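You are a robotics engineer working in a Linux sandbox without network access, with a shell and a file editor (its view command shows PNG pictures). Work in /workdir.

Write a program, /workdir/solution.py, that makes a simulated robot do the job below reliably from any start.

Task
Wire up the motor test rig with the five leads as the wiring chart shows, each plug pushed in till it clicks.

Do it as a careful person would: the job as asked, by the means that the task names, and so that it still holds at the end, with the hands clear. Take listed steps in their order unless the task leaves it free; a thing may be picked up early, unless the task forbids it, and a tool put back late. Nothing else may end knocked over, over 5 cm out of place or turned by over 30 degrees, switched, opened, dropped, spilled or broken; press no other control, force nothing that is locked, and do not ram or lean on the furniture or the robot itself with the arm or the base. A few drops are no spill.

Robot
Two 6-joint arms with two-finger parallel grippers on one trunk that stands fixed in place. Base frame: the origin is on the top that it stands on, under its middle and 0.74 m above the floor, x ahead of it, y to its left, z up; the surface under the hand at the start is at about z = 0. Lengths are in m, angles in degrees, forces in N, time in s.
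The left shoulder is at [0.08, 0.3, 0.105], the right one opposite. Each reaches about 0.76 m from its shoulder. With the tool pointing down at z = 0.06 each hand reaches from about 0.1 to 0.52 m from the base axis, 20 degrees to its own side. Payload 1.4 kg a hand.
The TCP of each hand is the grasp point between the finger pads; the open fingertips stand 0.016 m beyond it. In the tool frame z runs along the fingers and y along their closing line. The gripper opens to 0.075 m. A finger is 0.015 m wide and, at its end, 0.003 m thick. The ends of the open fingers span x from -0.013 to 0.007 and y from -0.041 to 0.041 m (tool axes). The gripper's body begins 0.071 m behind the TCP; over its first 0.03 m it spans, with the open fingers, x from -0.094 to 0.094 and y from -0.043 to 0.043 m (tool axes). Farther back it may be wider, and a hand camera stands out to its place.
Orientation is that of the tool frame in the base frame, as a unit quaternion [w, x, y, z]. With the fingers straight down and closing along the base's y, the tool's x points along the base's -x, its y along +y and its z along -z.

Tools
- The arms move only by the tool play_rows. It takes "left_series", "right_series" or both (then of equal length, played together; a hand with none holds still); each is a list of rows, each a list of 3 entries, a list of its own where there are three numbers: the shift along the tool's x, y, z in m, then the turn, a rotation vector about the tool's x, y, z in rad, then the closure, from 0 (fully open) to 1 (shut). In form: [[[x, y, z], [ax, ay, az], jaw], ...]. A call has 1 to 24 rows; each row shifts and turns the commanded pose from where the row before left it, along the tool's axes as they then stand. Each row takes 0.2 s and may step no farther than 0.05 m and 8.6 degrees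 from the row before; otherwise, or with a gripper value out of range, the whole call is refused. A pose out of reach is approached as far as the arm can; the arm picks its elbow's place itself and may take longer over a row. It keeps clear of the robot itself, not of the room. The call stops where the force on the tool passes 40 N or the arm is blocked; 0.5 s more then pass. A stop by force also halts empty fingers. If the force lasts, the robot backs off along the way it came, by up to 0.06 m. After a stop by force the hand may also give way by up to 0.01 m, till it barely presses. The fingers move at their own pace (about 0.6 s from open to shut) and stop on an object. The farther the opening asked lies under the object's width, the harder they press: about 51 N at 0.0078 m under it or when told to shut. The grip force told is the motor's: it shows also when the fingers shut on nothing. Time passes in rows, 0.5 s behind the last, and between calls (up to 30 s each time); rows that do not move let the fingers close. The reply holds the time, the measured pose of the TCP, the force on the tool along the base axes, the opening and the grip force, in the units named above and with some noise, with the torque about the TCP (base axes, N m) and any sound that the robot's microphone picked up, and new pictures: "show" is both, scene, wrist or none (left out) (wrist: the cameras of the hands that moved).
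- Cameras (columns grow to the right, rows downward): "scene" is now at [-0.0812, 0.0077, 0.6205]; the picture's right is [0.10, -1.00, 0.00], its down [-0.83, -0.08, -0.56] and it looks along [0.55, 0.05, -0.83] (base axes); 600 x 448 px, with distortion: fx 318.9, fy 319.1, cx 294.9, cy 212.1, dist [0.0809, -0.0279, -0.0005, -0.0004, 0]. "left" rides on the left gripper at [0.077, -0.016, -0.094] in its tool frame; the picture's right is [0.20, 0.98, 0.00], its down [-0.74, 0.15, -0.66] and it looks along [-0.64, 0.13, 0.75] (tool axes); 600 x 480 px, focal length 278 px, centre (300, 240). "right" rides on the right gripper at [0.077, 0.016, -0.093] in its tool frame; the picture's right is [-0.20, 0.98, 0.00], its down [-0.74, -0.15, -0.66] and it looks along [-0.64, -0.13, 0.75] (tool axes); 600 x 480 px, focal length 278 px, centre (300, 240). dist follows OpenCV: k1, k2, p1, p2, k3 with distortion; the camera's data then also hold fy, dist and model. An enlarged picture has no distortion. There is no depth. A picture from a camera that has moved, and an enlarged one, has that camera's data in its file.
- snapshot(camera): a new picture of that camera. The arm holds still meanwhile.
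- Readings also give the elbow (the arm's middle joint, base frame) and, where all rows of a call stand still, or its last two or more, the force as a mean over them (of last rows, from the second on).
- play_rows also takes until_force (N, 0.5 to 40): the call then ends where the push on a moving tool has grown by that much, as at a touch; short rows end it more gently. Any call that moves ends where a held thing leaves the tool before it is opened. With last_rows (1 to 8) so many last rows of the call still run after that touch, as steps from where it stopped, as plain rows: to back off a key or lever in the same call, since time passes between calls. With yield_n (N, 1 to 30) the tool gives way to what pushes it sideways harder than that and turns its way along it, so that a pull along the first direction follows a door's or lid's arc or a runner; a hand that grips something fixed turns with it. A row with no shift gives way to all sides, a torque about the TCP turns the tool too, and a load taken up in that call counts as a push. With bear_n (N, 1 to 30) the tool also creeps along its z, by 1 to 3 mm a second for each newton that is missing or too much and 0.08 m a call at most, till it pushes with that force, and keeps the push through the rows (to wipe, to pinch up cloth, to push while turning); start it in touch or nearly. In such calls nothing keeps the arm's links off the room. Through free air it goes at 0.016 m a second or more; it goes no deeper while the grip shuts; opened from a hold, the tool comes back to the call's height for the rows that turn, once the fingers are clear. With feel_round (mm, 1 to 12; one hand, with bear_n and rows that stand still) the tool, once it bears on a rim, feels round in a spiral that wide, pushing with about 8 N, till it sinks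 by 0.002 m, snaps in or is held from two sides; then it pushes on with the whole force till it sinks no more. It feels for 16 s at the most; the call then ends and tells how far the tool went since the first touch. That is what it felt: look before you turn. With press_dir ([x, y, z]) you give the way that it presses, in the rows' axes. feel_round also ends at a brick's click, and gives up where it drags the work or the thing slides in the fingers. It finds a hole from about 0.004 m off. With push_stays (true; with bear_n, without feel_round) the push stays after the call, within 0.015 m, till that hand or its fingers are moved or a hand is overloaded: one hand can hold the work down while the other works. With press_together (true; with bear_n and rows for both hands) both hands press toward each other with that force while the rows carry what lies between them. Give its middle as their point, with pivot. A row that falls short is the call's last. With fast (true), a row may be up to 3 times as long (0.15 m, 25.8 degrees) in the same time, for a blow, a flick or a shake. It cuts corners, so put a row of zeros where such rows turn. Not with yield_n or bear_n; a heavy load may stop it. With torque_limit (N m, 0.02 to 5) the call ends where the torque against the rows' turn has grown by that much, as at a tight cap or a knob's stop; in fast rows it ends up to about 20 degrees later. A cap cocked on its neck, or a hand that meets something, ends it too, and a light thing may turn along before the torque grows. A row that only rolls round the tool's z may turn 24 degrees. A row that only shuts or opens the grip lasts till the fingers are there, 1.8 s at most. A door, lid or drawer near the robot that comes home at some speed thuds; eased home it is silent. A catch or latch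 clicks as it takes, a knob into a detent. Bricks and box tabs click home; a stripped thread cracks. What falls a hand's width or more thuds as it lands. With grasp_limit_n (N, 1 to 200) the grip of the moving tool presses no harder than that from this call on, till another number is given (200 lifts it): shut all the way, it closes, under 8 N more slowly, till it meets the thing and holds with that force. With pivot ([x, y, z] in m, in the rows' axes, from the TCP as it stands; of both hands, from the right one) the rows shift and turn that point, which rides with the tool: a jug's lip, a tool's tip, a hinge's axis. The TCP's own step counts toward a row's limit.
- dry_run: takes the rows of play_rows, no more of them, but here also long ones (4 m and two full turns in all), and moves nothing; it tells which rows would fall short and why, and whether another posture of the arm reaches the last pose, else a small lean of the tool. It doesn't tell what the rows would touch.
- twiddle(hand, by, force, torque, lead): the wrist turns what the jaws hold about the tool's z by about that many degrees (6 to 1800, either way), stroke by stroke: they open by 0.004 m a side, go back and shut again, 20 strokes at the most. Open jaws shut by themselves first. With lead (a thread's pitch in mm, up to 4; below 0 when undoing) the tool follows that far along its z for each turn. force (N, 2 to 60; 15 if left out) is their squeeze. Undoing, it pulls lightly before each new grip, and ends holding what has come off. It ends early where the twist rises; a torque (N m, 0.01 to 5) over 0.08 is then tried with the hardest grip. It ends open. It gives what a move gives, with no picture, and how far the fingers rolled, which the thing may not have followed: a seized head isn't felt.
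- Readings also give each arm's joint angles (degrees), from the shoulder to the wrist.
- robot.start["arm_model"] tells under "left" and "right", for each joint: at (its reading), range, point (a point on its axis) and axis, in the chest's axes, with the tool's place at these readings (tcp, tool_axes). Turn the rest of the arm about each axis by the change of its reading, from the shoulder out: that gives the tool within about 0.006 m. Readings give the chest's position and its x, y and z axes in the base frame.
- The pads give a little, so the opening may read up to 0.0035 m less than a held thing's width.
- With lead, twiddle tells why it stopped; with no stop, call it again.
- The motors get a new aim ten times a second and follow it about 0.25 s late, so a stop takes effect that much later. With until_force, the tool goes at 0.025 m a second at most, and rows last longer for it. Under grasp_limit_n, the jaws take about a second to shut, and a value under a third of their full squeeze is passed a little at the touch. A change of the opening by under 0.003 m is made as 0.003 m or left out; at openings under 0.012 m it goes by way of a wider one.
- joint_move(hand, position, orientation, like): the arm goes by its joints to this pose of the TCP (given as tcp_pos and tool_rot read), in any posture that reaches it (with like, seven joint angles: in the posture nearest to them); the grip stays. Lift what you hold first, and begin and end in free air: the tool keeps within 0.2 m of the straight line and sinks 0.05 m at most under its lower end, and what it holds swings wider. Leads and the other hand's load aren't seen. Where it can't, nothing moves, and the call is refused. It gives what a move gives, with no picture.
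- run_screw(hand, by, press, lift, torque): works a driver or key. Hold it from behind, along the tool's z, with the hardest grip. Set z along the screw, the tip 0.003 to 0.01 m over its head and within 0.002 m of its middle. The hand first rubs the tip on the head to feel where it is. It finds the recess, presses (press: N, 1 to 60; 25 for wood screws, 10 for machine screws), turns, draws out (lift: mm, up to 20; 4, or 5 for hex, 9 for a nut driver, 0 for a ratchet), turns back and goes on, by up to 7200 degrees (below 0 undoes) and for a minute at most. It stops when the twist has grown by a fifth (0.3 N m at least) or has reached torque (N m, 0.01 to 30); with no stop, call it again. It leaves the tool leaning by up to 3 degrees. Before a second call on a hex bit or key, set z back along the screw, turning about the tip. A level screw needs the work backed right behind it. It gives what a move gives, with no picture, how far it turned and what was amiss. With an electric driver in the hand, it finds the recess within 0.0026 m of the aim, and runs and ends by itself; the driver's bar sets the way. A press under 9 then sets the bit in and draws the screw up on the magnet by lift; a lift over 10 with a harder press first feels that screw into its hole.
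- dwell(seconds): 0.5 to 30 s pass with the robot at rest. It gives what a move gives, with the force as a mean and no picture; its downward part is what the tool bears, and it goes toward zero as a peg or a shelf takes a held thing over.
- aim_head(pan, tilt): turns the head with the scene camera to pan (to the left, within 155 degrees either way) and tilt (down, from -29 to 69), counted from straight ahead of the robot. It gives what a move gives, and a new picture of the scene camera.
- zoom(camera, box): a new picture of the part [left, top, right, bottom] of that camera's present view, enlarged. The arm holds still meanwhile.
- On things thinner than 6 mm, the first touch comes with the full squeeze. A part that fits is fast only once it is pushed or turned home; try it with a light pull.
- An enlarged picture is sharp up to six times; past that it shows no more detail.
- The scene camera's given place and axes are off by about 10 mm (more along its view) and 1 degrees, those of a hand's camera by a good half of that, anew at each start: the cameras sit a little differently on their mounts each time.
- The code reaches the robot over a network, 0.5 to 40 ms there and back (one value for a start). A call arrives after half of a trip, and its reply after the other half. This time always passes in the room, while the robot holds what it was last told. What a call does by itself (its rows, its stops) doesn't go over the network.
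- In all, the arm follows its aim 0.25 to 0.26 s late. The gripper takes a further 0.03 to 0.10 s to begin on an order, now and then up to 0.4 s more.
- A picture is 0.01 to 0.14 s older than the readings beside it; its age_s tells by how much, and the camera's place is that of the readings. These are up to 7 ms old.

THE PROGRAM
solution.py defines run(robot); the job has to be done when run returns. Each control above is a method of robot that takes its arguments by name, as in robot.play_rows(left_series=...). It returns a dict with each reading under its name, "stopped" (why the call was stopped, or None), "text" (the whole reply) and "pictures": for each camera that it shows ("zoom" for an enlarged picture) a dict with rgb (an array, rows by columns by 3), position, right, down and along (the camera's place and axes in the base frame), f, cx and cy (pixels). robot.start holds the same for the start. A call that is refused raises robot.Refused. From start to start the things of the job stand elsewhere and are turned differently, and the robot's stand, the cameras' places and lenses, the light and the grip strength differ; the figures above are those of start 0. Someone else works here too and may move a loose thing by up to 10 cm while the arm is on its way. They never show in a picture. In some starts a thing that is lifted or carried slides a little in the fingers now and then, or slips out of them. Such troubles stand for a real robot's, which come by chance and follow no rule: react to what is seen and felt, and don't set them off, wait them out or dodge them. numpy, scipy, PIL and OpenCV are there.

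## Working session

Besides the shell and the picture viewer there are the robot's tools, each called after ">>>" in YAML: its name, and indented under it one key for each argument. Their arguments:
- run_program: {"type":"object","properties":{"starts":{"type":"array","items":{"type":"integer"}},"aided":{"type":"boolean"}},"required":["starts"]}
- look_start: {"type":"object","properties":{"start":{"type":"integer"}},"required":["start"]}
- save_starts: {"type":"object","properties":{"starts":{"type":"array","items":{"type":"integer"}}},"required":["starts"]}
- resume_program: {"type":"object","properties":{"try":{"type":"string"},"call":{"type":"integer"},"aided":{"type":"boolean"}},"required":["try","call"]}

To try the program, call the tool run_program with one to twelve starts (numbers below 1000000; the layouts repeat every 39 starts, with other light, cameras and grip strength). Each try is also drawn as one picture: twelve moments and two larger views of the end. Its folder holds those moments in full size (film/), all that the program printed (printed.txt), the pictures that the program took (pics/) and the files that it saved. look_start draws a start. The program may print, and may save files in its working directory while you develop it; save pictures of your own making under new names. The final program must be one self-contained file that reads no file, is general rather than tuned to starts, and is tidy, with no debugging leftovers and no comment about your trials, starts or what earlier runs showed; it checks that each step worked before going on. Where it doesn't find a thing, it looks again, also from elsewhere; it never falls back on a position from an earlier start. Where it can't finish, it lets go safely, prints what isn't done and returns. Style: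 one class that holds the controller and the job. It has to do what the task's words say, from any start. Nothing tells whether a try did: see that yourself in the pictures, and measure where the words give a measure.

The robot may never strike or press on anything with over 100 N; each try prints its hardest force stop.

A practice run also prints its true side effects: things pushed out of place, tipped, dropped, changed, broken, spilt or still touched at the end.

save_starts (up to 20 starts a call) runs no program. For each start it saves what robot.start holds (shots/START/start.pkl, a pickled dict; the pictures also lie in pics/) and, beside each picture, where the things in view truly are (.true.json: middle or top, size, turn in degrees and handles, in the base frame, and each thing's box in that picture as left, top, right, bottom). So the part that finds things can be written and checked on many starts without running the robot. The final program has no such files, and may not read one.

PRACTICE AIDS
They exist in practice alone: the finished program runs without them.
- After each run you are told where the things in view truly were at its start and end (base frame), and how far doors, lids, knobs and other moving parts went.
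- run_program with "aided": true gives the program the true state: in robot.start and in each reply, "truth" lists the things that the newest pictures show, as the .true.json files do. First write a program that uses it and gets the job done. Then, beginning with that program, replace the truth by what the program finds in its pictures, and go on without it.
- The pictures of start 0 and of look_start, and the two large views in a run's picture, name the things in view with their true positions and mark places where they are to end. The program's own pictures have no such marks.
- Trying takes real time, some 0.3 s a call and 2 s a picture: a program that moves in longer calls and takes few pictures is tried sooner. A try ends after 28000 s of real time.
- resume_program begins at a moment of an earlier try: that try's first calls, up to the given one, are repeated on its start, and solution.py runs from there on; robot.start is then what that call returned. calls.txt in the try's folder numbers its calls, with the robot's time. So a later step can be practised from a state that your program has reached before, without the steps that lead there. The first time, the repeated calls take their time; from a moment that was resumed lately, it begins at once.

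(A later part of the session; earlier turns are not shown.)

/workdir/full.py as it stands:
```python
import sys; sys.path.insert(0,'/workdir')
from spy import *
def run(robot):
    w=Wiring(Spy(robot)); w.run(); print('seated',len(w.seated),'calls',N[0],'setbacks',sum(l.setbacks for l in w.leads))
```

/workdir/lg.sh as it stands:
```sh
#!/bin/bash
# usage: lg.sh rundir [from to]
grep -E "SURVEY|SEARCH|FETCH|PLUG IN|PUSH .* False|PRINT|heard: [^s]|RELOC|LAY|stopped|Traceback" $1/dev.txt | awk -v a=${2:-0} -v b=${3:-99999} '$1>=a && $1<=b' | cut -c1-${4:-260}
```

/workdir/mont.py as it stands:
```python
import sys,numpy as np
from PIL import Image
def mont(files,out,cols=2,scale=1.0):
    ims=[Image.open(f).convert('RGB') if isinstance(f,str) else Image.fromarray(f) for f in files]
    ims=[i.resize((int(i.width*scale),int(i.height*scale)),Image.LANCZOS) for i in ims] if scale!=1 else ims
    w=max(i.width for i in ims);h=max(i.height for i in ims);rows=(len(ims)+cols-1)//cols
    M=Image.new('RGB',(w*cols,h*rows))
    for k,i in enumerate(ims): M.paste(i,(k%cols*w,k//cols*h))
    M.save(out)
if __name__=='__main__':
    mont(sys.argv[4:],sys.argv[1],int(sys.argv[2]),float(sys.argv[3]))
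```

>>> run_program:
  starts: [0,2,24,28]
  aided: true

```text
start 0: the program ran to its end; ended at 959 s after 859 calls; force stops 0; side effects: none; picture: runs/038_start0/film.png
truly, at the start (base frame, m): yellow lead middle [0.213, 0.294, 0.003]; yellow plug middle [0.311, 0.276, 0.006], turned -115.0 degrees; yellow plug middle [0.288, 0.229, 0.006], turned -115.0 degrees; orange lead middle [0.239, 0.114, 0.003]; orange plug middle [0.341, 0.141, 0.006], turned -83.0 degrees; orange plug middle [0.328, 0.093, 0.006], turned -87.0 degrees; white lead middle [0.252, 0.032, 0.003]; white plug middle [0.35, 0.04, 0.005], turned -101.0 degrees; white plug middle [0.344, -0.008, 0.005], turned -98.0 degrees; blue lead middle [0.233, -0.132, 0.003]; blue plug middle [0.314, -0.073, 0.006], turned -68.0 degrees; blue plug middle [0.333, -0.121, 0.006], turned -68.0 degrees; red lead middle [0.248, -0.228, 0.003]; red plug middle [0.339, -0.187, 0.006], turned -80.0 degrees; red plug middle [0.347, -0.238, 0.006], turned -80.0 degrees; scrap tray middle [0.357, -0.42, 0.015], turned -90.0 degrees
truly, at the end (base frame, m): yellow lead middle [0.213, 0.294, 0.003]; yellow plug middle [0.311, 0.276, 0.006], turned -115.0 degrees; yellow plug middle [0.288, 0.229, 0.006], turned -115.0 degrees; orange lead middle [0.201, 0.149, 0.003]; orange plug middle [0.313, 0.14, 0.006], turned -104.0 degrees; orange plug middle [0.267, 0.091, 0.006], turned -106.0 degrees; white lead middle [0.289, -0.035, 0.019]; white plug middle [0.384, 0.01, 0.036], turned -90.0 degrees; white plug middle [0.384, -0.082, 0.036], turned -90.0 degrees; blue lead middle [0.302, -0.009, 0.025]; blue plug middle [0.384, 0.099, 0.036], turned -89.0 degrees; blue plug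 middle [0.384, -0.116, 0.036], turned -91.0 degrees; red lead middle [0.247, -0.159, 0.013]; red plug middle [0.25, -0.081, 0.006], turned -72.0 degrees; red plug middle [0.384, -0.144, 0.036], turned -90.0 degrees; wheel nut middle [0.347, -0.6, 0.094], turned -90.0 degrees
seated 5 calls 859 setbacks 0

start 2: the program crashed; ended at 560 s after 546 calls; force stops 2, the hardest at 40 N; side effects: rig yellow lead a is still touched; picture: runs/038_start2/film.png
truly, at the start (base frame, m): yellow lead middle [0.209, 0.3, 0.003]; yellow plug middle [0.306, 0.277, 0.006], turned -118.0 degrees; yellow plug middle [0.282, 0.231, 0.006], turned -118.0 degrees; orange lead middle [0.252, 0.192, 0.003]; orange plug middle [0.348, 0.167, 0.006], turned -119.0 degrees; orange plug middle [0.322, 0.122, 0.006], turned -119.0 degrees; white lead middle [0.193, 0.05, 0.003]; white plug middle [0.293, 0.055, 0.005], turned -102.0 degrees; white plug middle [0.282, 0.005, 0.005], turned -102.0 degrees; blue lead middle [0.254, -0.034, 0.003]; blue plug middle [0.353, -0.056, 0.006], turned -119.0 degrees; blue plug middle [0.328, -0.101, 0.006], turned -119.0 degrees; red lead middle [0.386, -0.227, 0.003]; red plug middle [0.49, -0.241, 0.006], turned -123.0 degrees; red plug middle [0.461, -0.284, 0.006], turned -123.0 degrees; scrap tray middle [0.357, -0.42, 0.015], turned -90.0 degrees
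truly, at the end (base frame, m): yellow lead middle [0.182, 0.232, 0.002]; yellow plug middle [0.287, 0.241, 0.011], turned -90.0 degrees; yellow plug middle [0.265, 0.198, 0.006], turned -96.0 degrees; orange lead middle [0.304, -0.065, 0.024]; orange plug middle [0.384, 0.043, 0.036], turned -90.0 degrees; orange plug middle [0.383, -0.172, 0.036], turned -89.0 degrees; white lead middle [0.28, -0.043, 0.01]; white plug middle [0.362, 0.03, 0.005], turned -69.0 degrees; white plug middle [0.384, -0.082, 0.036], turned -90.0 degrees; blue lead middle [0.304, -0.01, 0.021]; blue plug middle [0.384, 0.099, 0.036], turned -90.0 degrees; blue plug middle [0.384, -0.116, 0.036], turned -91.0 degrees; red lead middle [0.386, -0.227, 0.003]; red plug middle [0.49, -0.241, 0.006], turned -123.0 degrees; red plug middle [0.461, -0.284, 0.006], turned -123.0 degrees; wheel nut middle [0.347, -0.6, 0.094], turned -90.0 degrees

    ~~~~~~~~~^^^^^^^^^^^^^^^^^^^^^^^^^^^^^^^^^^^^^^^^^^^^^^^^^^^^^^^^^^^^^^^^^^^^^^^^^^^^^^^^^^^^^^^^^^
  File "/workdir/job.py", line 850, in play
    raise Setback(f"the {arm.name} arm was stopped: {reply['stopped'] or 'out of reach'}")
job.Setback: the left arm was stopped: stopped in row 8 (left hand): the force on the tool passed its limit at 40 N (the readings are from after the stop); the commanded pose is now the measured one

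During handling of the above exception, another exception occurred:

Traceback (most recent call last):
  File "solution.py", line 4, in run
    w=Wiring(Spy(robot)); w.run(); print('seated',len(w.seated),'calls',N[0],'setbacks',sum(l.setbacks for l in w.leads))
                          ~~~~~^^
  File "/workdir/job.py", line 1352, in run
    if not self.step():
           ~~~~~~~~~^^
  File "/workdir/spy.py", line 76, in w
    fn0(*a,**k); return fn(*a,**k)
                        ~~^^^^^^^^
  File "/workdir/job.py", line 1346, in step
    self.recover(arm)
    ~~~~~~~~~~~~^^^^^
  File "/workdir/job.py", line 1326, in recover
    self.lay_down(arm, tool)
    ~~~~~~~~~~~~~^^^^^^^^^^^
  File "/workdir/spy.py", line 76, in w
    fn0(*a,**k); return fn(*a,**k)
                        ~~^^^^^^^^
  File "/workdir/job.py", line 1140, in lay_down
    self.go(arm, shift(max(tool[2, 3] + 0.055 - arm.tool[2, 3], 0) * UP) @ arm.tool, shift(0.055 * UP) @ tool,
    ~~~~~~~^^^^^^^^^^^^^^^^^^^^^^^^^^^^^^^^^^^^^^^^^^^^^^^^^^^^^^^^^^^^^^^^^^^^^^^^^^^^^^^^^^^^^^^^^^^^^^^^^^^
  File "/workdir/spy.py", line 27, in w
    r=fn(*a,**k); after(r,*a,**k); return r
  File "/workdir/job.py", line 862, in go
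    self.play(arm, [*path[:-1], *(forward(arm.chain, aim - share * way)[0] for share in shares)], step)
    ~~~~~~~~~^^^^^^^^^^^^^^^^^^^^^^^^^^^^^^^^^^^^^^^^^^^^^^^^^^^^^^^^^^^^^^^^^^^^^^^^^^^^^^^^^^^^^^^^^^
  File "/workdir/job.py", line 850, in play
    raise Setback(f"the {arm.name} arm was stopped: {reply['stopped'] or 'out of reach'}")
job.Setback: the left arm was stopped: stopped in row 11 (left hand): the force on the tool passed its limit at 40 N (the readings are from after the stop); the commanded pose is now the measured one

start 24: the program ran to its end; ended at 688 s after 688 calls; force stops 0; side effects: none; picture: runs/038_start24/film.png
truly, at the start (base frame, m): yellow lead middle [0.196, 0.209, 0.003]; yellow plug middle [0.293, 0.23, 0.006], turned -93.0 degrees; yellow plug middle [0.291, 0.178, 0.006], turned -93.0 degrees; orange lead middle [0.27, 0.149, 0.003]; orange plug middle [0.36, 0.193, 0.006], turned -110.0 degrees; orange plug middle [0.342, 0.145, 0.006], turned -110.0 degrees; white lead middle [0.259, -0.006, 0.003]; white plug middle [0.356, 0.015, 0.005], turned -90.0 degrees; white plug middle [0.356, -0.037, 0.005], turned -90.0 degrees; blue lead middle [0.165, -0.057, 0.003]; blue plug middle [0.265, -0.05, 0.006], turned -101.0 degrees; blue plug middle [0.255, -0.101, 0.006], turned -101.0 degrees; red lead middle [0.197, -0.17, 0.003]; red plug middle [0.297, -0.17, 0.006], turned -105.0 degrees; red plug middle [0.284, -0.22, 0.006], turned -105.0 degrees; scrap tray middle [0.357, -0.42, 0.015], turned -90.0 degrees
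truly, at the end (base frame, m): yellow lead middle [0.29, 0.184, 0.018]; yellow plug middle [0.384, 0.235, 0.036], turned -90.0 degrees; yellow plug middle [0.384, 0.132, 0.036], turned -90.0 degrees; orange lead middle [0.312, -0.074, 0.027]; orange plug middle [0.383, 0.043, 0.036], turned -91.0 degrees; orange plug middle [0.384, -0.172, 0.036], turned -90.0 degrees; white lead middle [0.29, -0.032, 0.018]; white plug middle [0.384, 0.01, 0.035], turned -90.0 degrees; white plug middle [0.384, -0.082, 0.036], turned -90.0 degrees; blue lead middle [0.304, -0.009, 0.022]; blue plug middle [0.384, 0.099, 0.036], turned -90.0 degrees; blue plug middle [0.384, -0.116, 0.036], turned -91.0 degrees; red lead middle [0.272, -0.134, 0.013]; red plug middle [0.347, -0.1, 0.006], turned -91.0 degrees; red plug middle [0.384, -0.144, 0.036], turned -90.0 degrees; wheel nut middle [0.347, -0.6, 0.094], turned -90.0 degrees
seated 9 calls 688 setbacks 14

start 28: the program ran to its end; ended at 910 s after 902 calls; force stops 0; side effects: none; picture: runs/038_start28/film.png
truly, at the start (base frame, m): yellow lead middle [0.189, 0.252, 0.003]; yellow plug middle [0.287, 0.233, 0.006], turned -116.0 degrees; yellow plug middle [0.264, 0.187, 0.006], turned -116.0 degrees; orange lead middle [0.235, 0.117, 0.003]; orange plug middle [0.334, 0.128, 0.006], turned -98.0 degrees; orange plug middle [0.327, 0.077, 0.006], turned -98.0 degrees; white lead middle [0.221, -0.008, 0.026]; white plug middle [0.312, 0.033, 0.008], turned 19.0 degrees; white plug middle [0.311, -0.031, 0.01], turned -13.0 degrees; blue lead middle [0.233, -0.062, 0.003]; blue plug middle [0.334, -0.096, 0.006], turned -119.0 degrees; blue plug middle [0.294, -0.135, 0.006], turned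 -122.0 degrees; red lead middle [0.169, -0.15, 0.003]; red plug middle [0.265, -0.175, 0.006], turned -120.0 degrees; red plug middle [0.239, -0.22, 0.006], turned -120.0 degrees; scrap tray middle [0.357, -0.42, 0.015], turned -90.0 degrees
truly, at the end (base frame, m): yellow lead middle [0.19, 0.227, 0.003]; yellow plug middle [0.304, 0.248, 0.006], turned -87.0 degrees; yellow plug middle [0.266, 0.184, 0.006], turned -93.0 degrees; orange lead middle [0.26, 0.077, 0.015]; orange plug middle [0.384, 0.043, 0.036], turned -90.0 degrees; orange plug middle [0.228, -0.024, 0.006], turned -170.0 degrees; white lead middle [0.303, -0.039, 0.022]; white plug middle [0.384, 0.01, 0.036], turned 90.0 degrees; white plug middle [0.384, -0.082, 0.036], turned 90.0 degrees; blue lead middle [0.303, -0.009, 0.023]; blue plug middle [0.384, 0.099, 0.036], turned -90.0 degrees; blue plug middle [0.384, -0.116, 0.036], turned -91.0 degrees; red lead middle [0.303, -0.035, 0.024]; red plug middle [0.384, 0.071, 0.036], turned -90.0 degrees; red plug middle [0.384, -0.144, 0.036], turned -90.0 degrees; wheel nut middle [0.347, -0.6, 0.094], turned -90.0 degrees
seated 7 calls 902 setbacks 18
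```

```bash
cd /workdir; for d in runs/038_*; do echo $d; grep state $d/dev.txt | tail -1; done; ./lg.sh runs/038_start0
```

```text
runs/038_start0
 840 state  real 1180
runs/038_start2
 524 state  real 708
runs/038_start24
 685 state  real 862
runs/038_start28
 899 state  real 1054
  29 SURVEY seated 0 w(-33,-32,-11°)0.0(-39,-80,-7°)0.0 b(-69,-141,22°)0.0(-51,-189,22°)0.0 o(-43,71,7°)0.0(-55,22,3°)0.0 r(-44,-256,10°)0.0(-36,-307,10°)0.0 y(-74,202,-26°)0.0(-96,155,-25°)0.0
  29 RELOCATE orange motor C clear
  33 FETCH left orange (-55,22,3°) grip -24 1 30
  43 LAY left [-144.9   30.    17.4][180.  30. 180.]
  50 SURVEY seated 0 w(-33,-32,-11°)0.0(-39,-80,-7°)0.0 b(-69,-141,22°)0.0(-51,-189,22°)0.0 o(-70,67,-14°)0.0(-116,18,-16°)0.0 r(-44,-256,10°)0.0(-36,-307,10°)0.0 y(-74,202,-25°)0.0(-96,155,-25°)0.0
  52 FETCH right blue (-51,-189,22°) grip -24 1 30
  60 PLUG IN right motor A
  82 SURVEY seated 1 w(-33,-32,-10°)0.0(-39,-80,-7°)0.0 b(-49,-122,19°)0.0 o(-70,67,-14°)0.0(-116,18,-16°)0.0 r(-44,-256,10°)0.0(-36,-307,10°)0.0 y(-74,202,-26°)0.0(-96,155,-25°)0.0
  84 FETCH right blue (-49,-122,19°) grip -24 1 30
  92 PLUG IN right tester A
 114 SURVEY seated 2 w(-33,-32,-11°)0.0(-39,-80,-7°)0.0 o(-70,67,-14°)0.0(-116,18,-16°)0.0 r(-44,-256,10°)0.0(-36,-307,10°)0.0 y(-74,202,-25°)0.0(-96,155,-25°)0.0
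 116 FETCH right white (-39,-80,-7°) grip -24 1 30
 124 PLUG IN right motor SENSOR
 148 SURVEY seated 3 w(-36,-30,28°)0.0 o(-70,67,-14°)0.0(-116,18,-16°)0.0 r(-44,-256,10°)0.0(-36,-307,10°)0.0 y(-74,202,-26°)0.0(-96,155,-26°)0.0
 150 FETCH left white (-36,-30,28°) grip -24 1 30
 160 PLUG IN left tester SENSOR
 182 SURVEY seated 4 o(-70,67,-14°)0.0(-116,18,-16°)0.0 r(-44,-256,10°)0.0(-36,-307,10°)0.0 y(-74,202,-26°)0.0(-96,155,-25°)0.0
 182 RELOCATE red tester B hop
 186 FETCH right red (-44,-256,10°) grip -24 1 30
 194 LAY right [-156.9 -180.    17.4][180.  30. 180.]
 201 SURVEY seated 4 o(-70,67,-14°)0.0(-116,18,-16°)0.0 r(-125,-158,32°)1.0(-69,-291,-10°)0.0 y(-74,202,-26°)0.0(-96,155,-25°)0.0
 203 FETCH right red (-69,-291,-10°) grip -24 1 30
 211 PLUG IN right motor B
 233 SURVEY seated 5 o(-70,67,-14°)0.0(-116,18,-16°)0.0 r(-126,-156,35°)1.0 y(-74,202,-26°)0.0(-96,155,-25°)0.0
 233 RELOCATE red tester B 
 237 FETCH right red (-126,-156,35°) grip -50 1 30
 245 LAY right [-182.9 -180.    17.4][180.  30. 180.]
 252 SURVEY seated 5 o(-70,67,-14°)0.0(-116,18,-16°)0.0 r(-127,-141,46°)1.0 y(-74,202,-25°)0.0(-96,155,-25°)0.0
 252 RELOCATE red tester B 
 256 FETCH right red (-127,-141,46°) grip -50 1 30
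 266 LAY right [-194.9 -170.    17.4][180.  30. 180.]
 273 SURVEY seated 5 o(-70,67,-14°)0.0(-116,18,-16°)0.0 r(-132,-144,36°)1.0 y(-74,202,-26°)0.0(-96,155,-25°)0.0
 273 RELOCATE red tester B 
 277 FETCH right red (-132,-144,36°) grip -50 1 30
 285 LAY right [-182.9 -170.    17.4][180.  30. 180.]
 292 SURVEY seated 5 o(-70,67,-14°)0.0(-116,18,-16°)0.0 r(-121,-147,26°)1.0 y(-74,202,-25°)0.0(-96,155,-25°)0.0
 292 RELOCATE red tester B 
 296 FETCH right red (-121,-147,26°) grip -50 1 30
 304 LAY right [-194.9 -170.    17.4][180.  30. 180.]
 311 SURVEY seated 5 o(-70,67,-14°)0.0(-116,18,-16°)0.0 r(-132,-146,33°)1.0 y(-74,202,-25°)0.0(-96,155,-25°)0.0
 311 RELOCATE red tester B 
 315 FETCH right red (-132,-146,33°) grip -50 1 30
 323 LAY right [-194.9 -170.    17.4][180.  30. 180.]
 330 SURVEY seated 5 o(-70,67,-14°)0.0(-116,18,-16°)0.0 r(-129,-148,28°)1.0 y(-74,202,-25°)0.0(-96,155,-25°)0.0
 330 RELOCATE red tester B 
 334 FETCH right red (-129,-148,28°) grip -50 1 30
 342 LAY right [-194.9 -170.    17.4][180.  30. 180.]
 349 SURVEY seated 5 o(-70,67,-14°)0.0(-116,18,-16°)0.0 r(-130,-147,28°)1.0 y(-74,202,-26°)0.0(-96,155,-25°)0.0
 349 RELOCATE red tester B 
 353 FETCH right red (-130,-147,28°) grip -50 1 30
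 361 LAY right [-194.9 -170.    17.4][180.  30. 180.]
 368 SURVEY seated 5 o(-70,67,-14°)0.0(-116,18,-16°)0.0 r(-132,-148,30°)1.0 y(-74,202,-25°)0.0(-96,155,-25°)0.0
 368 RELOCATE red tester B 
 372 FETCH right red (-132,-148,30°) grip -50 1 30
 380 LAY right [-194.9 -170.    17.4][180.  30. 180.]
 387 SURVEY seated 5 o(-70,67,-14°)0.0(-116,18,-16°)0.0 r(-132,-151,15°)1.0 y(-74,202,-26°)0.0(-96,155,-25°)0.0
 387 RELOCATE red tester B 
 391 FETCH right red (-132,-151,15°) grip -50 1 30
 399 LAY right [-194.9 -170.    17.4][180.  30. 180.]
 406 SURVEY seated 5 o(-70,67,-14°)0.0(-116,18,-16°)0.0 r(-130,-149,27°)1.0 y(-74,202,-25°)0.0(-96,155,-25°)0.0
 406 RELOCATE red tester B 
 410 FETCH right red (-130,-149,27°) grip -50 1 30
 418 LAY right [-194.9 -170.    17.4][180.  30. 180.]
 425 SURVEY seated 5 o(-70,67,-14°)0.0(-116,18,-16°)0.0 r(-130,-149,26°)1.0 y(-74,202,-26°)0.0(-96,155,-25°)0.0
 425 RELOCATE red tester B 
 429 FETCH right red (-130,-149,26°) grip -50 1 30
 437 LAY right [-194.9 -170.    17.4][180.  30. 180.]
 444 SURVEY seated 5 o(-70,67,-13°)0.0(-116,18,-16°)0.0 r(-133,-149,20°)1.0 y(-74,202,-26°)0.0(-96,155,-25°)0.0
 444 RELOCATE red tester B 
 448 FETCH right red (-133,-149,20°) grip -50 1 30
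 456 LAY right [-194.9 -170.    17.4][180.  30. 180.]
 463 SURVEY seated 5 o(-70,67,-14°)0.0(-116,18,-16°)0.0 r(-131,-150,19°)1.0 y(-74,202,-25°)0.0(-96,155,-26°)0.0
 463 RELOCATE red tester B 
 467 FETCH right red (-131,-150,19°) grip -50 1 30
 475 LAY right [-194.9 -170.    17.4][180.  30. 180.]
 482 SURVEY seated 5 o(-70,67,-14°)0.0(-116,18,-16°)0.0 r(-133,-149,20°)1.0 y(-74,202,-25°)0.0(-96,155,-25°)0.0
 482 RELOCATE red tester B 
 486 FETCH right red (-133,-149,20°) grip -50 1 30
 494 LAY right [-194.9 -170.    17.4][180.  30. 180.]
 501 SURVEY seated 5 o(-70,67,-14°)0.0(-116,18,-16°)0.0 r(-132,-150,19°)1.0 y(-74,202,-25°)0.0(-96,155,-25°)0.0
 501 RELOCATE red tester B 
 505 FETCH right red (-132,-150,19°) grip -50 1 30
 513 LAY right [-194.9 -170.    17.4][180.  30. 180.]
 520 SURVEY seated 5 o(-70,67,-13°)0.0(-116,18,-16°)0.0 r(-134,-150,16°)1.0 y(-74,202,-25°)0.0(-96,155,-25°)0.0
 520 RELOCATE red tester B 
 524 FETCH right red (-134,-150,16°) grip -50 1 30
 532 LAY right [-194.9 -170.    17.4][180.  30. 180.]
 539 SURVEY seated 5 o(-70,67,-14°)0.0(-116,18,-16°)0.0 r(-131,-146,26°)1.0 y(-74,202,-25°)0.0(-96,155,-25°)0.0
 539 RELOCATE red tester B 
 543 FETCH right red (-131,-146,26°) grip -50 1 30
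 551 LAY right [-194.9 -170.    17.4][180.  30. 180.]
 558 SURVEY seated 5 o(-70,67,-14°)0.0(-116,18,-16°)0.0 r(-131,-147,24°)1.0 y(-74,202,-25°)0.0(-96,155,-25°)0.0
 558 RELOCATE red tester B 
 562 FETCH right red (-131,-147,24°) grip -50 1 30
 570 LAY right [-194.9 -170.    17.4][180.  30. 180.]
 577 SURVEY seated 5 o(-70,67,-14°)0.0(-116,18,-16°)0.0 r(-131,-148,24°)1.0 y(-74,202,-26°)0.0(-96,155,-25°)0.0
 577 RELOCATE red tester B 
 581 FETCH right red (-131,-148,24°) grip -50 1 30
 589 LAY right [-194.9 -170.    17.4][180.  30. 180.]
 596 SURVEY seated 5 o(-70,67,-14°)0.0(-116,18,-16°)0.0 r(-133,-147,22°)1.0 y(-74,202,-25°)0.0(-96,155,-25°)0.0
 596 RELOCATE red tester B 
 600 FETCH right red (-133,-147,22°) grip -50 1 30
 608 LAY right [-194.9 -170.    17.4][180.  30. 180.]
 615 SURVEY seated 5 o(-70,67,-14°)0.0(-116,18,-16°)0.0 r(-132,-150,16°)1.0 y(-74,202,-25°)0.0(-96,155,-25°)0.0
 615 RELOCATE red tester B 
 619 FETCH right red (-132,-150,16°) grip -50 1 30
 627 LAY right [-194.9 -170.    17.4][180.  30. 180.]
 634 SURVEY seated 5 o(-70,67,-13°)0.0(-116,18,-16°)0.0 r(-132,-148,21°)1.0 y(-74,202,-26°)0.0(-96,155,-25°)0.0
 634 RELOCATE red tester B 
 638 FETCH right red (-132,-148,21°) grip -50 1 30
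 646 LAY right [-194.9 -170.    17.4][180.  30. 180.]
 653 SURVEY seated 5 o(-70,66,-14°)0.0(-116,18,-16°)0.0 r(-134,-150,18°)1.0 y(-74,202,-25°)0.0(-96,155,-25°)0.0
 653 RELOCATE red tester B 
 657 FETCH right red (-134,-150,18°) grip -50 1 30
 665 LAY right [-194.9 -170.    17.4][180.  30. 180.]
 672 SURVEY seated 5 o(-70,67,-14°)0.0(-116,18,-16°)0.0 r(-133,-151,15°)1.0 y(-74,202,-25°)0.0(-96,155,-25°)0.0
 672 RELOCATE red tester B 
 676 FETCH right red (-133,-151,15°) grip -50 1 30
 684 LAY right [-194.9 -170.    17.4][180.  30. 180.]
 691 SURVEY seated 5 o(-70,67,-14°)0.0(-117,18,-16°)0.0 r(-134,-146,20°)1.0 y(-74,202,-25°)0.0(-96,155,-25°)0.0
 691 RELOCATE red tester B 
 695 FETCH right red (-134,-146,20°) grip -50 1 30
 703 LAY right [-194.9 -170.    17.4][180.  30. 180.]
 710 SURVEY seated 5 o(-70,67,-14°)0.0(-116,18,-16°)0.0 r(-132,-149,20°)1.0 y(-74,202,-25°)0.0(-96,155,-26°)0.0
 710 RELOCATE red tester B 
 714 FETCH right red (-132,-149,20°) grip -50 1 30
 722 LAY right [-194.9 -170.    17.4][180.  30. 180.]
 729 SURVEY seated 5 o(-70,67,-14°)0.0(-116,18,-16°)0.0 r(-134,-151,16°)1.0 y(-74,202,-25°)0.0(-96,155,-25°)0.0
 729 RELOCATE red tester B 
 733 FETCH right red (-134,-151,16°) grip -50 1 30
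 741 LAY right [-194.9 -170.    17.4][180.  30. 180.]
 748 SURVEY seated 5 o(-70,67,-14°)0.0(-116,18,-16°)0.0 r(-133,-149,20°)1.0 y(-74,202,-26°)0.0(-96,155,-25°)0.0
 748 RELOCATE red tester B 
 752 FETCH right red (-133,-149,20°) grip -50 1 30
 760 LAY right [-194.9 -170.    17.4][180.  30. 180.]
 767 SURVEY seated 5 o(-70,67,-14°)0.0(-116,18,-16°)0.0 r(-134,-149,20°)1.0 y(-74,202,-26°)0.0(-96,155,-25°)0.0
 767 RELOCATE red tester B 
 771 FETCH right red (-134,-149,20°) grip -50 1 30
 779 LAY right [-194.9 -170.    17.4][180.  30. 180.]
 786 SURVEY seated 5 o(-70,67,-14°)0.0(-117,18,-16°)0.0 r(-132,-149,17°)1.0 y(-74,202,-25°)0.0(-96,155,-25°)0.0
 786 RELOCATE red tester B 
 790 FETCH right red (-132,-149,17°) grip -50 1 30
 798 LAY right [-194.9 -170.    17.4][180.  30. 180.]
 805 SURVEY seated 5 o(-70,67,-14°)0.0(-116,18,-16°)0.0 r(-133,-151,19°)1.0 y(-74,202,-25°)0.0(-96,155,-25°)0.0
 805 RELOCATE red tester B 
 809 FETCH right red (-133,-151,19°) grip -50 1 30
 817 LAY right [-194.9 -170.    17.4][180.  30. 180.]
 824 SURVEY seated 5 o(-70,67,-14°)0.0(-117,18,-17°)0.0 r(-133,-149,19°)1.0 y(-74,202,-25°)0.0(-96,155,-25°)0.0
 824 RELOCATE red tester B 
 828 FETCH right red (-133,-149,19°) grip -50 1 30
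 836 LAY right [-194.9 -170.    17.4][180.  30. 180.]
 843 SURVEY seated 5 o(-70,66,-14°)0.0(-116,18,-16°)0.0 r(-132,-151,14°)1.0 y(-74,202,-26°)0.0(-96,155,-25°)0.0
 843 RELOCATE red tester B 
 847 FETCH right red (-132,-151,14°) grip -50 1 30
 855 LAY right [-194.9 -170.    17.4][180.  30. 180.]
 859 PRINT not plugged in: supply OUTPUT, tester POWER, tester B, tester C, motor C
```

```bash
cd /workdir && for s in 2 24 28; do echo == $s; ./lg.sh runs/038_start$s 0 9999 200 | grep -v SURVEY | sed -e 's/the readings are.*//' -e 's/ *RELOCATE/ REL/' -e 's/\[180.  30. 180.\]//' | tr -s ' ' | head -70 | paste -sd'|' | cut -c1-3300; done; python3 mont.py m.png 2 1 runs/038_start0/dbg/{0182,0201,0233,0273}_top.jpg
```

```text
== 2
 29 REL white tester SENSOR clear| 33 FETCH left white (-89,-17,-12°) grip -24 1 30| 41 LAY left [-84.9 -20. 17.4]| 50 FETCH right blue (-56,-177,-29°) grip -24 1 30| 58 PLUG IN right motor A| 88 REL white motor SENSOR clear| 92 FETCH left white (-101,-68,-12°) grip -24 1 30| 100 LAY left [-108.9 -70. 17.4]| 109 FETCH left blue (-29,-125,6°) grip -24 1 30| 119 PLUG IN left tester A| 151 FETCH right white (-71,-74,-6°) grip -24 1 30| 159 PLUG IN right motor SENSOR| 183 FETCH left white (-54,-24,36°) grip -24 1 30| 184 PRINT the left arm was stopped: out of reach| 190 SEARCH white ['(-54,-24,36°)']| 192 FETCH left white (-54,-24,36°) grip -24 1 30| 193 PRINT the left arm was stopped: out of reach| 199 SEARCH white ['(-54,-24,36°)']| 199 REL white tester SENSOR | 214 FETCH left white (-54,-24,36°) grip -2 -1 0| 215 PRINT the left arm was stopped: out of reach| 222 SEARCH white ['(-54,-24,36°)']| 222 REL white tester SENSOR | 226 FETCH left white (-54,-24,36°) grip -13 1 30| 227 PRINT the left arm was stopped: out of reach| 233 SEARCH white ['(-54,-24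,36°)']| 233 REL white tester SENSOR | 248 FETCH left white (-54,-24,36°) grip -2 -1 0| 249 PRINT the left arm was stopped: out of reach| 256 SEARCH white ['(-54,-24,36°)']| 256 REL white tester SENSOR | 260 FETCH left white (-54,-24,36°) grip -13 1 30| 261 PRINT the left arm was stopped: out of reach| 266 REL red tester B hop| 266 PRINT no arm can take the red plug| 270 SEARCH white ['(-54,-24,36°)']| 270 REL white tester SENSOR | 274 FETCH right white (-54,-24,36°) grip -50 1 30| 284 LAY right [-86.9 -50. 17.4]| 293 FETCH left white (-22,-39,20°) grip -24 1 30| 297 PRINT the white plug is not where it was| 303 REL red tester B hop| 303 PRINT no arm can take the red plug| 306 REL red tester B hop| 306 PRINT no arm can take the red plug| 310 SEARCH white ['(-22,-39,20°)']| 312 FETCH left white (-22,-39,20°) grip -24 1 30| 316 PRINT the white plug is not where it was| 322 REL orange motor C hop| 326 FETCH left orange (-62,47,-29°) grip -24 1 30| 334 LAY left [-58.5 -89. 17.4][-180. 30. 155.]| 343 FETCH left orange (-29,99,38°) grip -24 1 30| 353 PLUG IN left tester C| 377 FETCH right orange (-21,-88,-9°) grip -24 1 30| 385 # ['stopped in row 8 (right hand): the held thing left the tool; the commanded pose is now the measured one']| 385 PRINT the right arm was stopped: stopped in row 8 (right hand): the held thing left the tool; the commanded pose is now the measured one| 393 SEARCH orange ['(-36,-94,-14°)']| 395 FETCH right orange (-36,-94,-14°) grip -24 1 30| 403 PLUG IN right motor C| 444 REL yellow tester POWER | 449 FETCH left yellow (-102,157,-28°) grip -24 1 15| 457 LAY left [-128.4 160. 17.3][180. 15. 180.]| 465 REL yellow tester POWER | 470 FETCH left yellow (-112,149,-11°) grip -24 1 15| 478 LAY left [-128.4 150. 17.3][180. 15. 180.]| 486 REL yellow tester POWER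 | 491 FETCH left yellow (-114,140,-14°) grip -24 1 15| 499 LAY left [-140.4 140. 17.3][180. 15. 180.]| 507 REL yellow supply OUTPUT | 512 FETCH left yellow (-78,204,-8°) grip -24 1 15
== 24
 31 FETCH left white (-27,-56,0°) grip -24 1 30| 39 PLUG IN left tester SENSOR| 63 FETCH right white (-27,-108,0°) grip -24 1 30| 71 PLUG IN right motor SENSOR| 95 FETCH right blue (-128,-174,-11°) grip -24 1 30| 103 PLUG IN right motor A| 127 FETCH right blue (-101,-87,53°) grip -24 1 30| 135 PLUG IN right tester A| 157 REL red tester B hop| 161 FETCH right red (-86,-244,-15°) grip -24 1 30| 165 PRINT the red plug is not where it was| 172 SEARCH red ['(-85,-244,-15°)', '(-99,-294,-15°)']| 172 REL red tester B hop| 176 FETCH right red (-85,-244,-15°) grip -13 1 30| 184 LAY right [-109.9 -180. 17.4]| 193 FETCH right red (-99,-294,-22°) grip -24 1 30| 197 PRINT the red plug is not where it was| 204 SEARCH red ['(-74,-194,-2°)', '(-98,-295,-23°)']| 206 FETCH right red (-98,-295,-23°) grip -24 1 30| 210 PRINT the red plug is not where it was| 217 SEARCH red ['(-74,-194,-2°)', '(-99,-295,-23°)']| 217 REL red motor B | 221 FETCH right red (-99,-295,-23°) grip -13 1 30| 225 PRINT the red plug is not where it was| 232 SEARCH red ['(-74,-194,-2°)', '(-98,-295,-23°)']| 232 REL red motor B | 236 FETCH right red (-98,-295,-23°) grip -13 1 30| 240 PRINT the red plug is not where it was| 247 SEARCH red ['(-74,-194,-2°)', '(-98,-295,-23°)']| 247 REL red motor B | 251 FETCH right red (-98,-295,-23°) grip -50 1 30| 255 PRINT the red plug is not where it was| 261 REL orange motor C hop| 267 FETCH left orange (-42,70,-21°) grip -24 1 30| 275 LAY left [-58.5 -99. 17.4][-180. 30. 155.]| 284 FETCH left orange (-61,56,19°) grip -24 1 30| 292 PLUG IN left tester C| 316 FETCH right orange (-26,-108,-31°) grip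 -24 1 30| 320 PRINT the orange plug is not where it was| 327 SEARCH orange ['(-26,-108,-31°)']| 329 FETCH right orange (-26,-108,-31°) grip -24 1 30| 333 PRINT the orange plug is not where it was| 340 SEARCH orange ['(-26,-108,-32°)']| 340 REL orange motor C | 345 FETCH right orange (-26,-108,-32°) grip -13 1 30| 349 PRINT the orange plug is not where it was| 356 SEARCH orange ['(-26,-108,-32°)']| 356 REL orange motor C | 360 FETCH right orange (-26,-108,-32°) grip -13 1 30| 364 PRINT the orange plug is not where it was| 371 SEARCH orange ['(-26,-108,-32°)']| 371 REL orange motor C | 375 FETCH right orange (-26,-108,-32°) grip -50 1 30| 382 PRINT the fingers did not close on the orange plug| 390 FETCH left yellow (-90,159,-2°) grip -24 1 30| 398 PLUG IN left supply OUTPUT| 413 # ['stopped in row 4 (left hand): the arm was blocked; the commanded pose is now the measured one']| 413 PRINT the left arm was stopped: stopped in row 4 (left hand): the arm was blocked; the commanded pose is now the measured one| 417 LAY left [-60.9 160. 17.4]| 428 SEARCH orange ['(-34,-116,-49°)']| 428 REL orange motor C | 433 FETCH left orange (-34,-116,-49°) grip -24 1 30| 441 LAY left [ -60.9 -110. 17.4]| 448 REL orange motor C | 453 FETCH right orange (-9,-103,-18°) grip -50 1 30| 461 LAY right [ -86.9 -100. 17.4]| 471 FETCH right orange (-21,-122,-31°) grip -24 1 30| 479 PLUG IN right motor C| 510 SEARCH red ['(-74,-194,-2°)', '(-99,-295,-23°)']| 510 REL red motor B 
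== 28
 29 REL orange motor C clear| 33 FETCH left orange (-56,5,-8°) grip -24 1 30| 43 LAY left [-156.9 10. 17.4]| 52 FETCH right blue (-90,-211,-31°) grip -24 1 30| 60 PLUG IN right motor A| 82 REL blue tester A | 86 FETCH right blue (-25,-162,-11°) grip -50 1 30| 94 LAY right [ -86.9 -150. 17.4]| 103 FETCH left blue (-28,-148,1°) grip -24 1 30| 105 PRINT the blue plug is not where it was| 112 SEARCH blue ['(-28,-148,1°)']| 114 FETCH left blue (-28,-148,1°) grip -24 1 30| 116 PRINT the blue plug is not where it was| 123 SEARCH blue ['(-28,-148,1°)']| 123 REL blue tester A | 127 FETCH right blue (-28,-148,1°) grip -13 1 30| 135 LAY right [ -49.9 -150. 17.4]| 144 FETCH right blue (-31,-143,3°) grip -24 1 30| 152 PLUG IN right tester A| 176 FETCH right white (-72,-93,-27°) grip -24 1 30| 184 PLUG IN right motor SENSOR| 208 FETCH right white (-86,-52,84°) grip -24 1 30| 218 PLUG IN right tester SENSOR| 256 REL orange motor C hop| 260 FETCH left orange (-129,16,-18°) grip -24 1 30| 264 PRINT the orange plug is not where it was| 270 REL red tester B hop| 274 FETCH right red (-118,-251,-30°) grip -24 1 30| 282 LAY right [-144.9 -180. 17.4]| 291 FETCH right red (-144,-296,-30°) grip -24 1 30| 299 PLUG IN right motor B| 321 REL red tester B | 325 FETCH right red (-66,-142,28°) grip -68 1 30| 335 LAY right [-176.9 -170. 17.4]| 342 REL red tester B | 346 FETCH right red (-106,-133,29°) grip -50 1 30| 356 LAY right [-182.9 -160. 17.4]| 365 FETCH right red (-133,-132,46°) grip -24 1 30| 373 PLUG IN right tester B| 412 SEARCH orange ['(-82,55,-19°)', '(-129,15,-19°)']| 412 REL orange motor C hop| 416 FETCH left orange (-129,15,-19°) grip -13 1 30| 426 LAY left [-169.9 -70. 17.4]| 435 FETCH left orange (-105,53,3°) grip -24 1 30| 439 PRINT the orange plug is not where it was| 446 SEARCH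 orange ['(-106,53,3°)', '(-161,-54,-26°)']| 448 FETCH right orange (-106,53,3°) grip -24 1 30| 458 PLUG IN right tester C| 480 REL orange motor C | 485 FETCH left orange (-153,-115,-74°) grip -50 1 30| 487 PRINT the orange plug is not where it was| 494 SEARCH orange ['(-153,-115,-75°)']| 494 REL orange motor C | 510 FETCH right orange (-153,-115,-75°) grip -38 -1 30| 518 LAY right [-178.2 -52.4 17.4][180. 30. -50.]| 527 REL orange motor C | 533 FETCH left orange (-155,-99,-77°) grip -50 1 30| 535 PRINT the orange plug is not where it was| 542 SEARCH orange ['(-155,-99,-77°)']| 543 REL orange motor C | 554 FETCH right orange (-155,-99,-77°) grip -13 -1 30| 562 LAY right [-162.1 -71.5 17.4][180. 30. -50.]| 571 REL orange motor C | 577 FETCH left orange (-150,-96,-75°) grip -50 1 30| 579 PRINT the orange plug is not where it was| 586 SEARCH orange ['(-151,-96,-75°)']| 587 REL orange motor C | 604 FETCH right orange (-151,-96,-75°) grip -38 -1 30| 612 LAY right [-178.2 -52.4 17.4][180. 30. -50.]| 621 REL orange motor C 
```

```bash
cd /workdir && wc -l part1.py part2.py spy.py full.py
```

```text
  799 part1.py
  556 part2.py
  129 spy.py
    4 full.py
 1488 total
```

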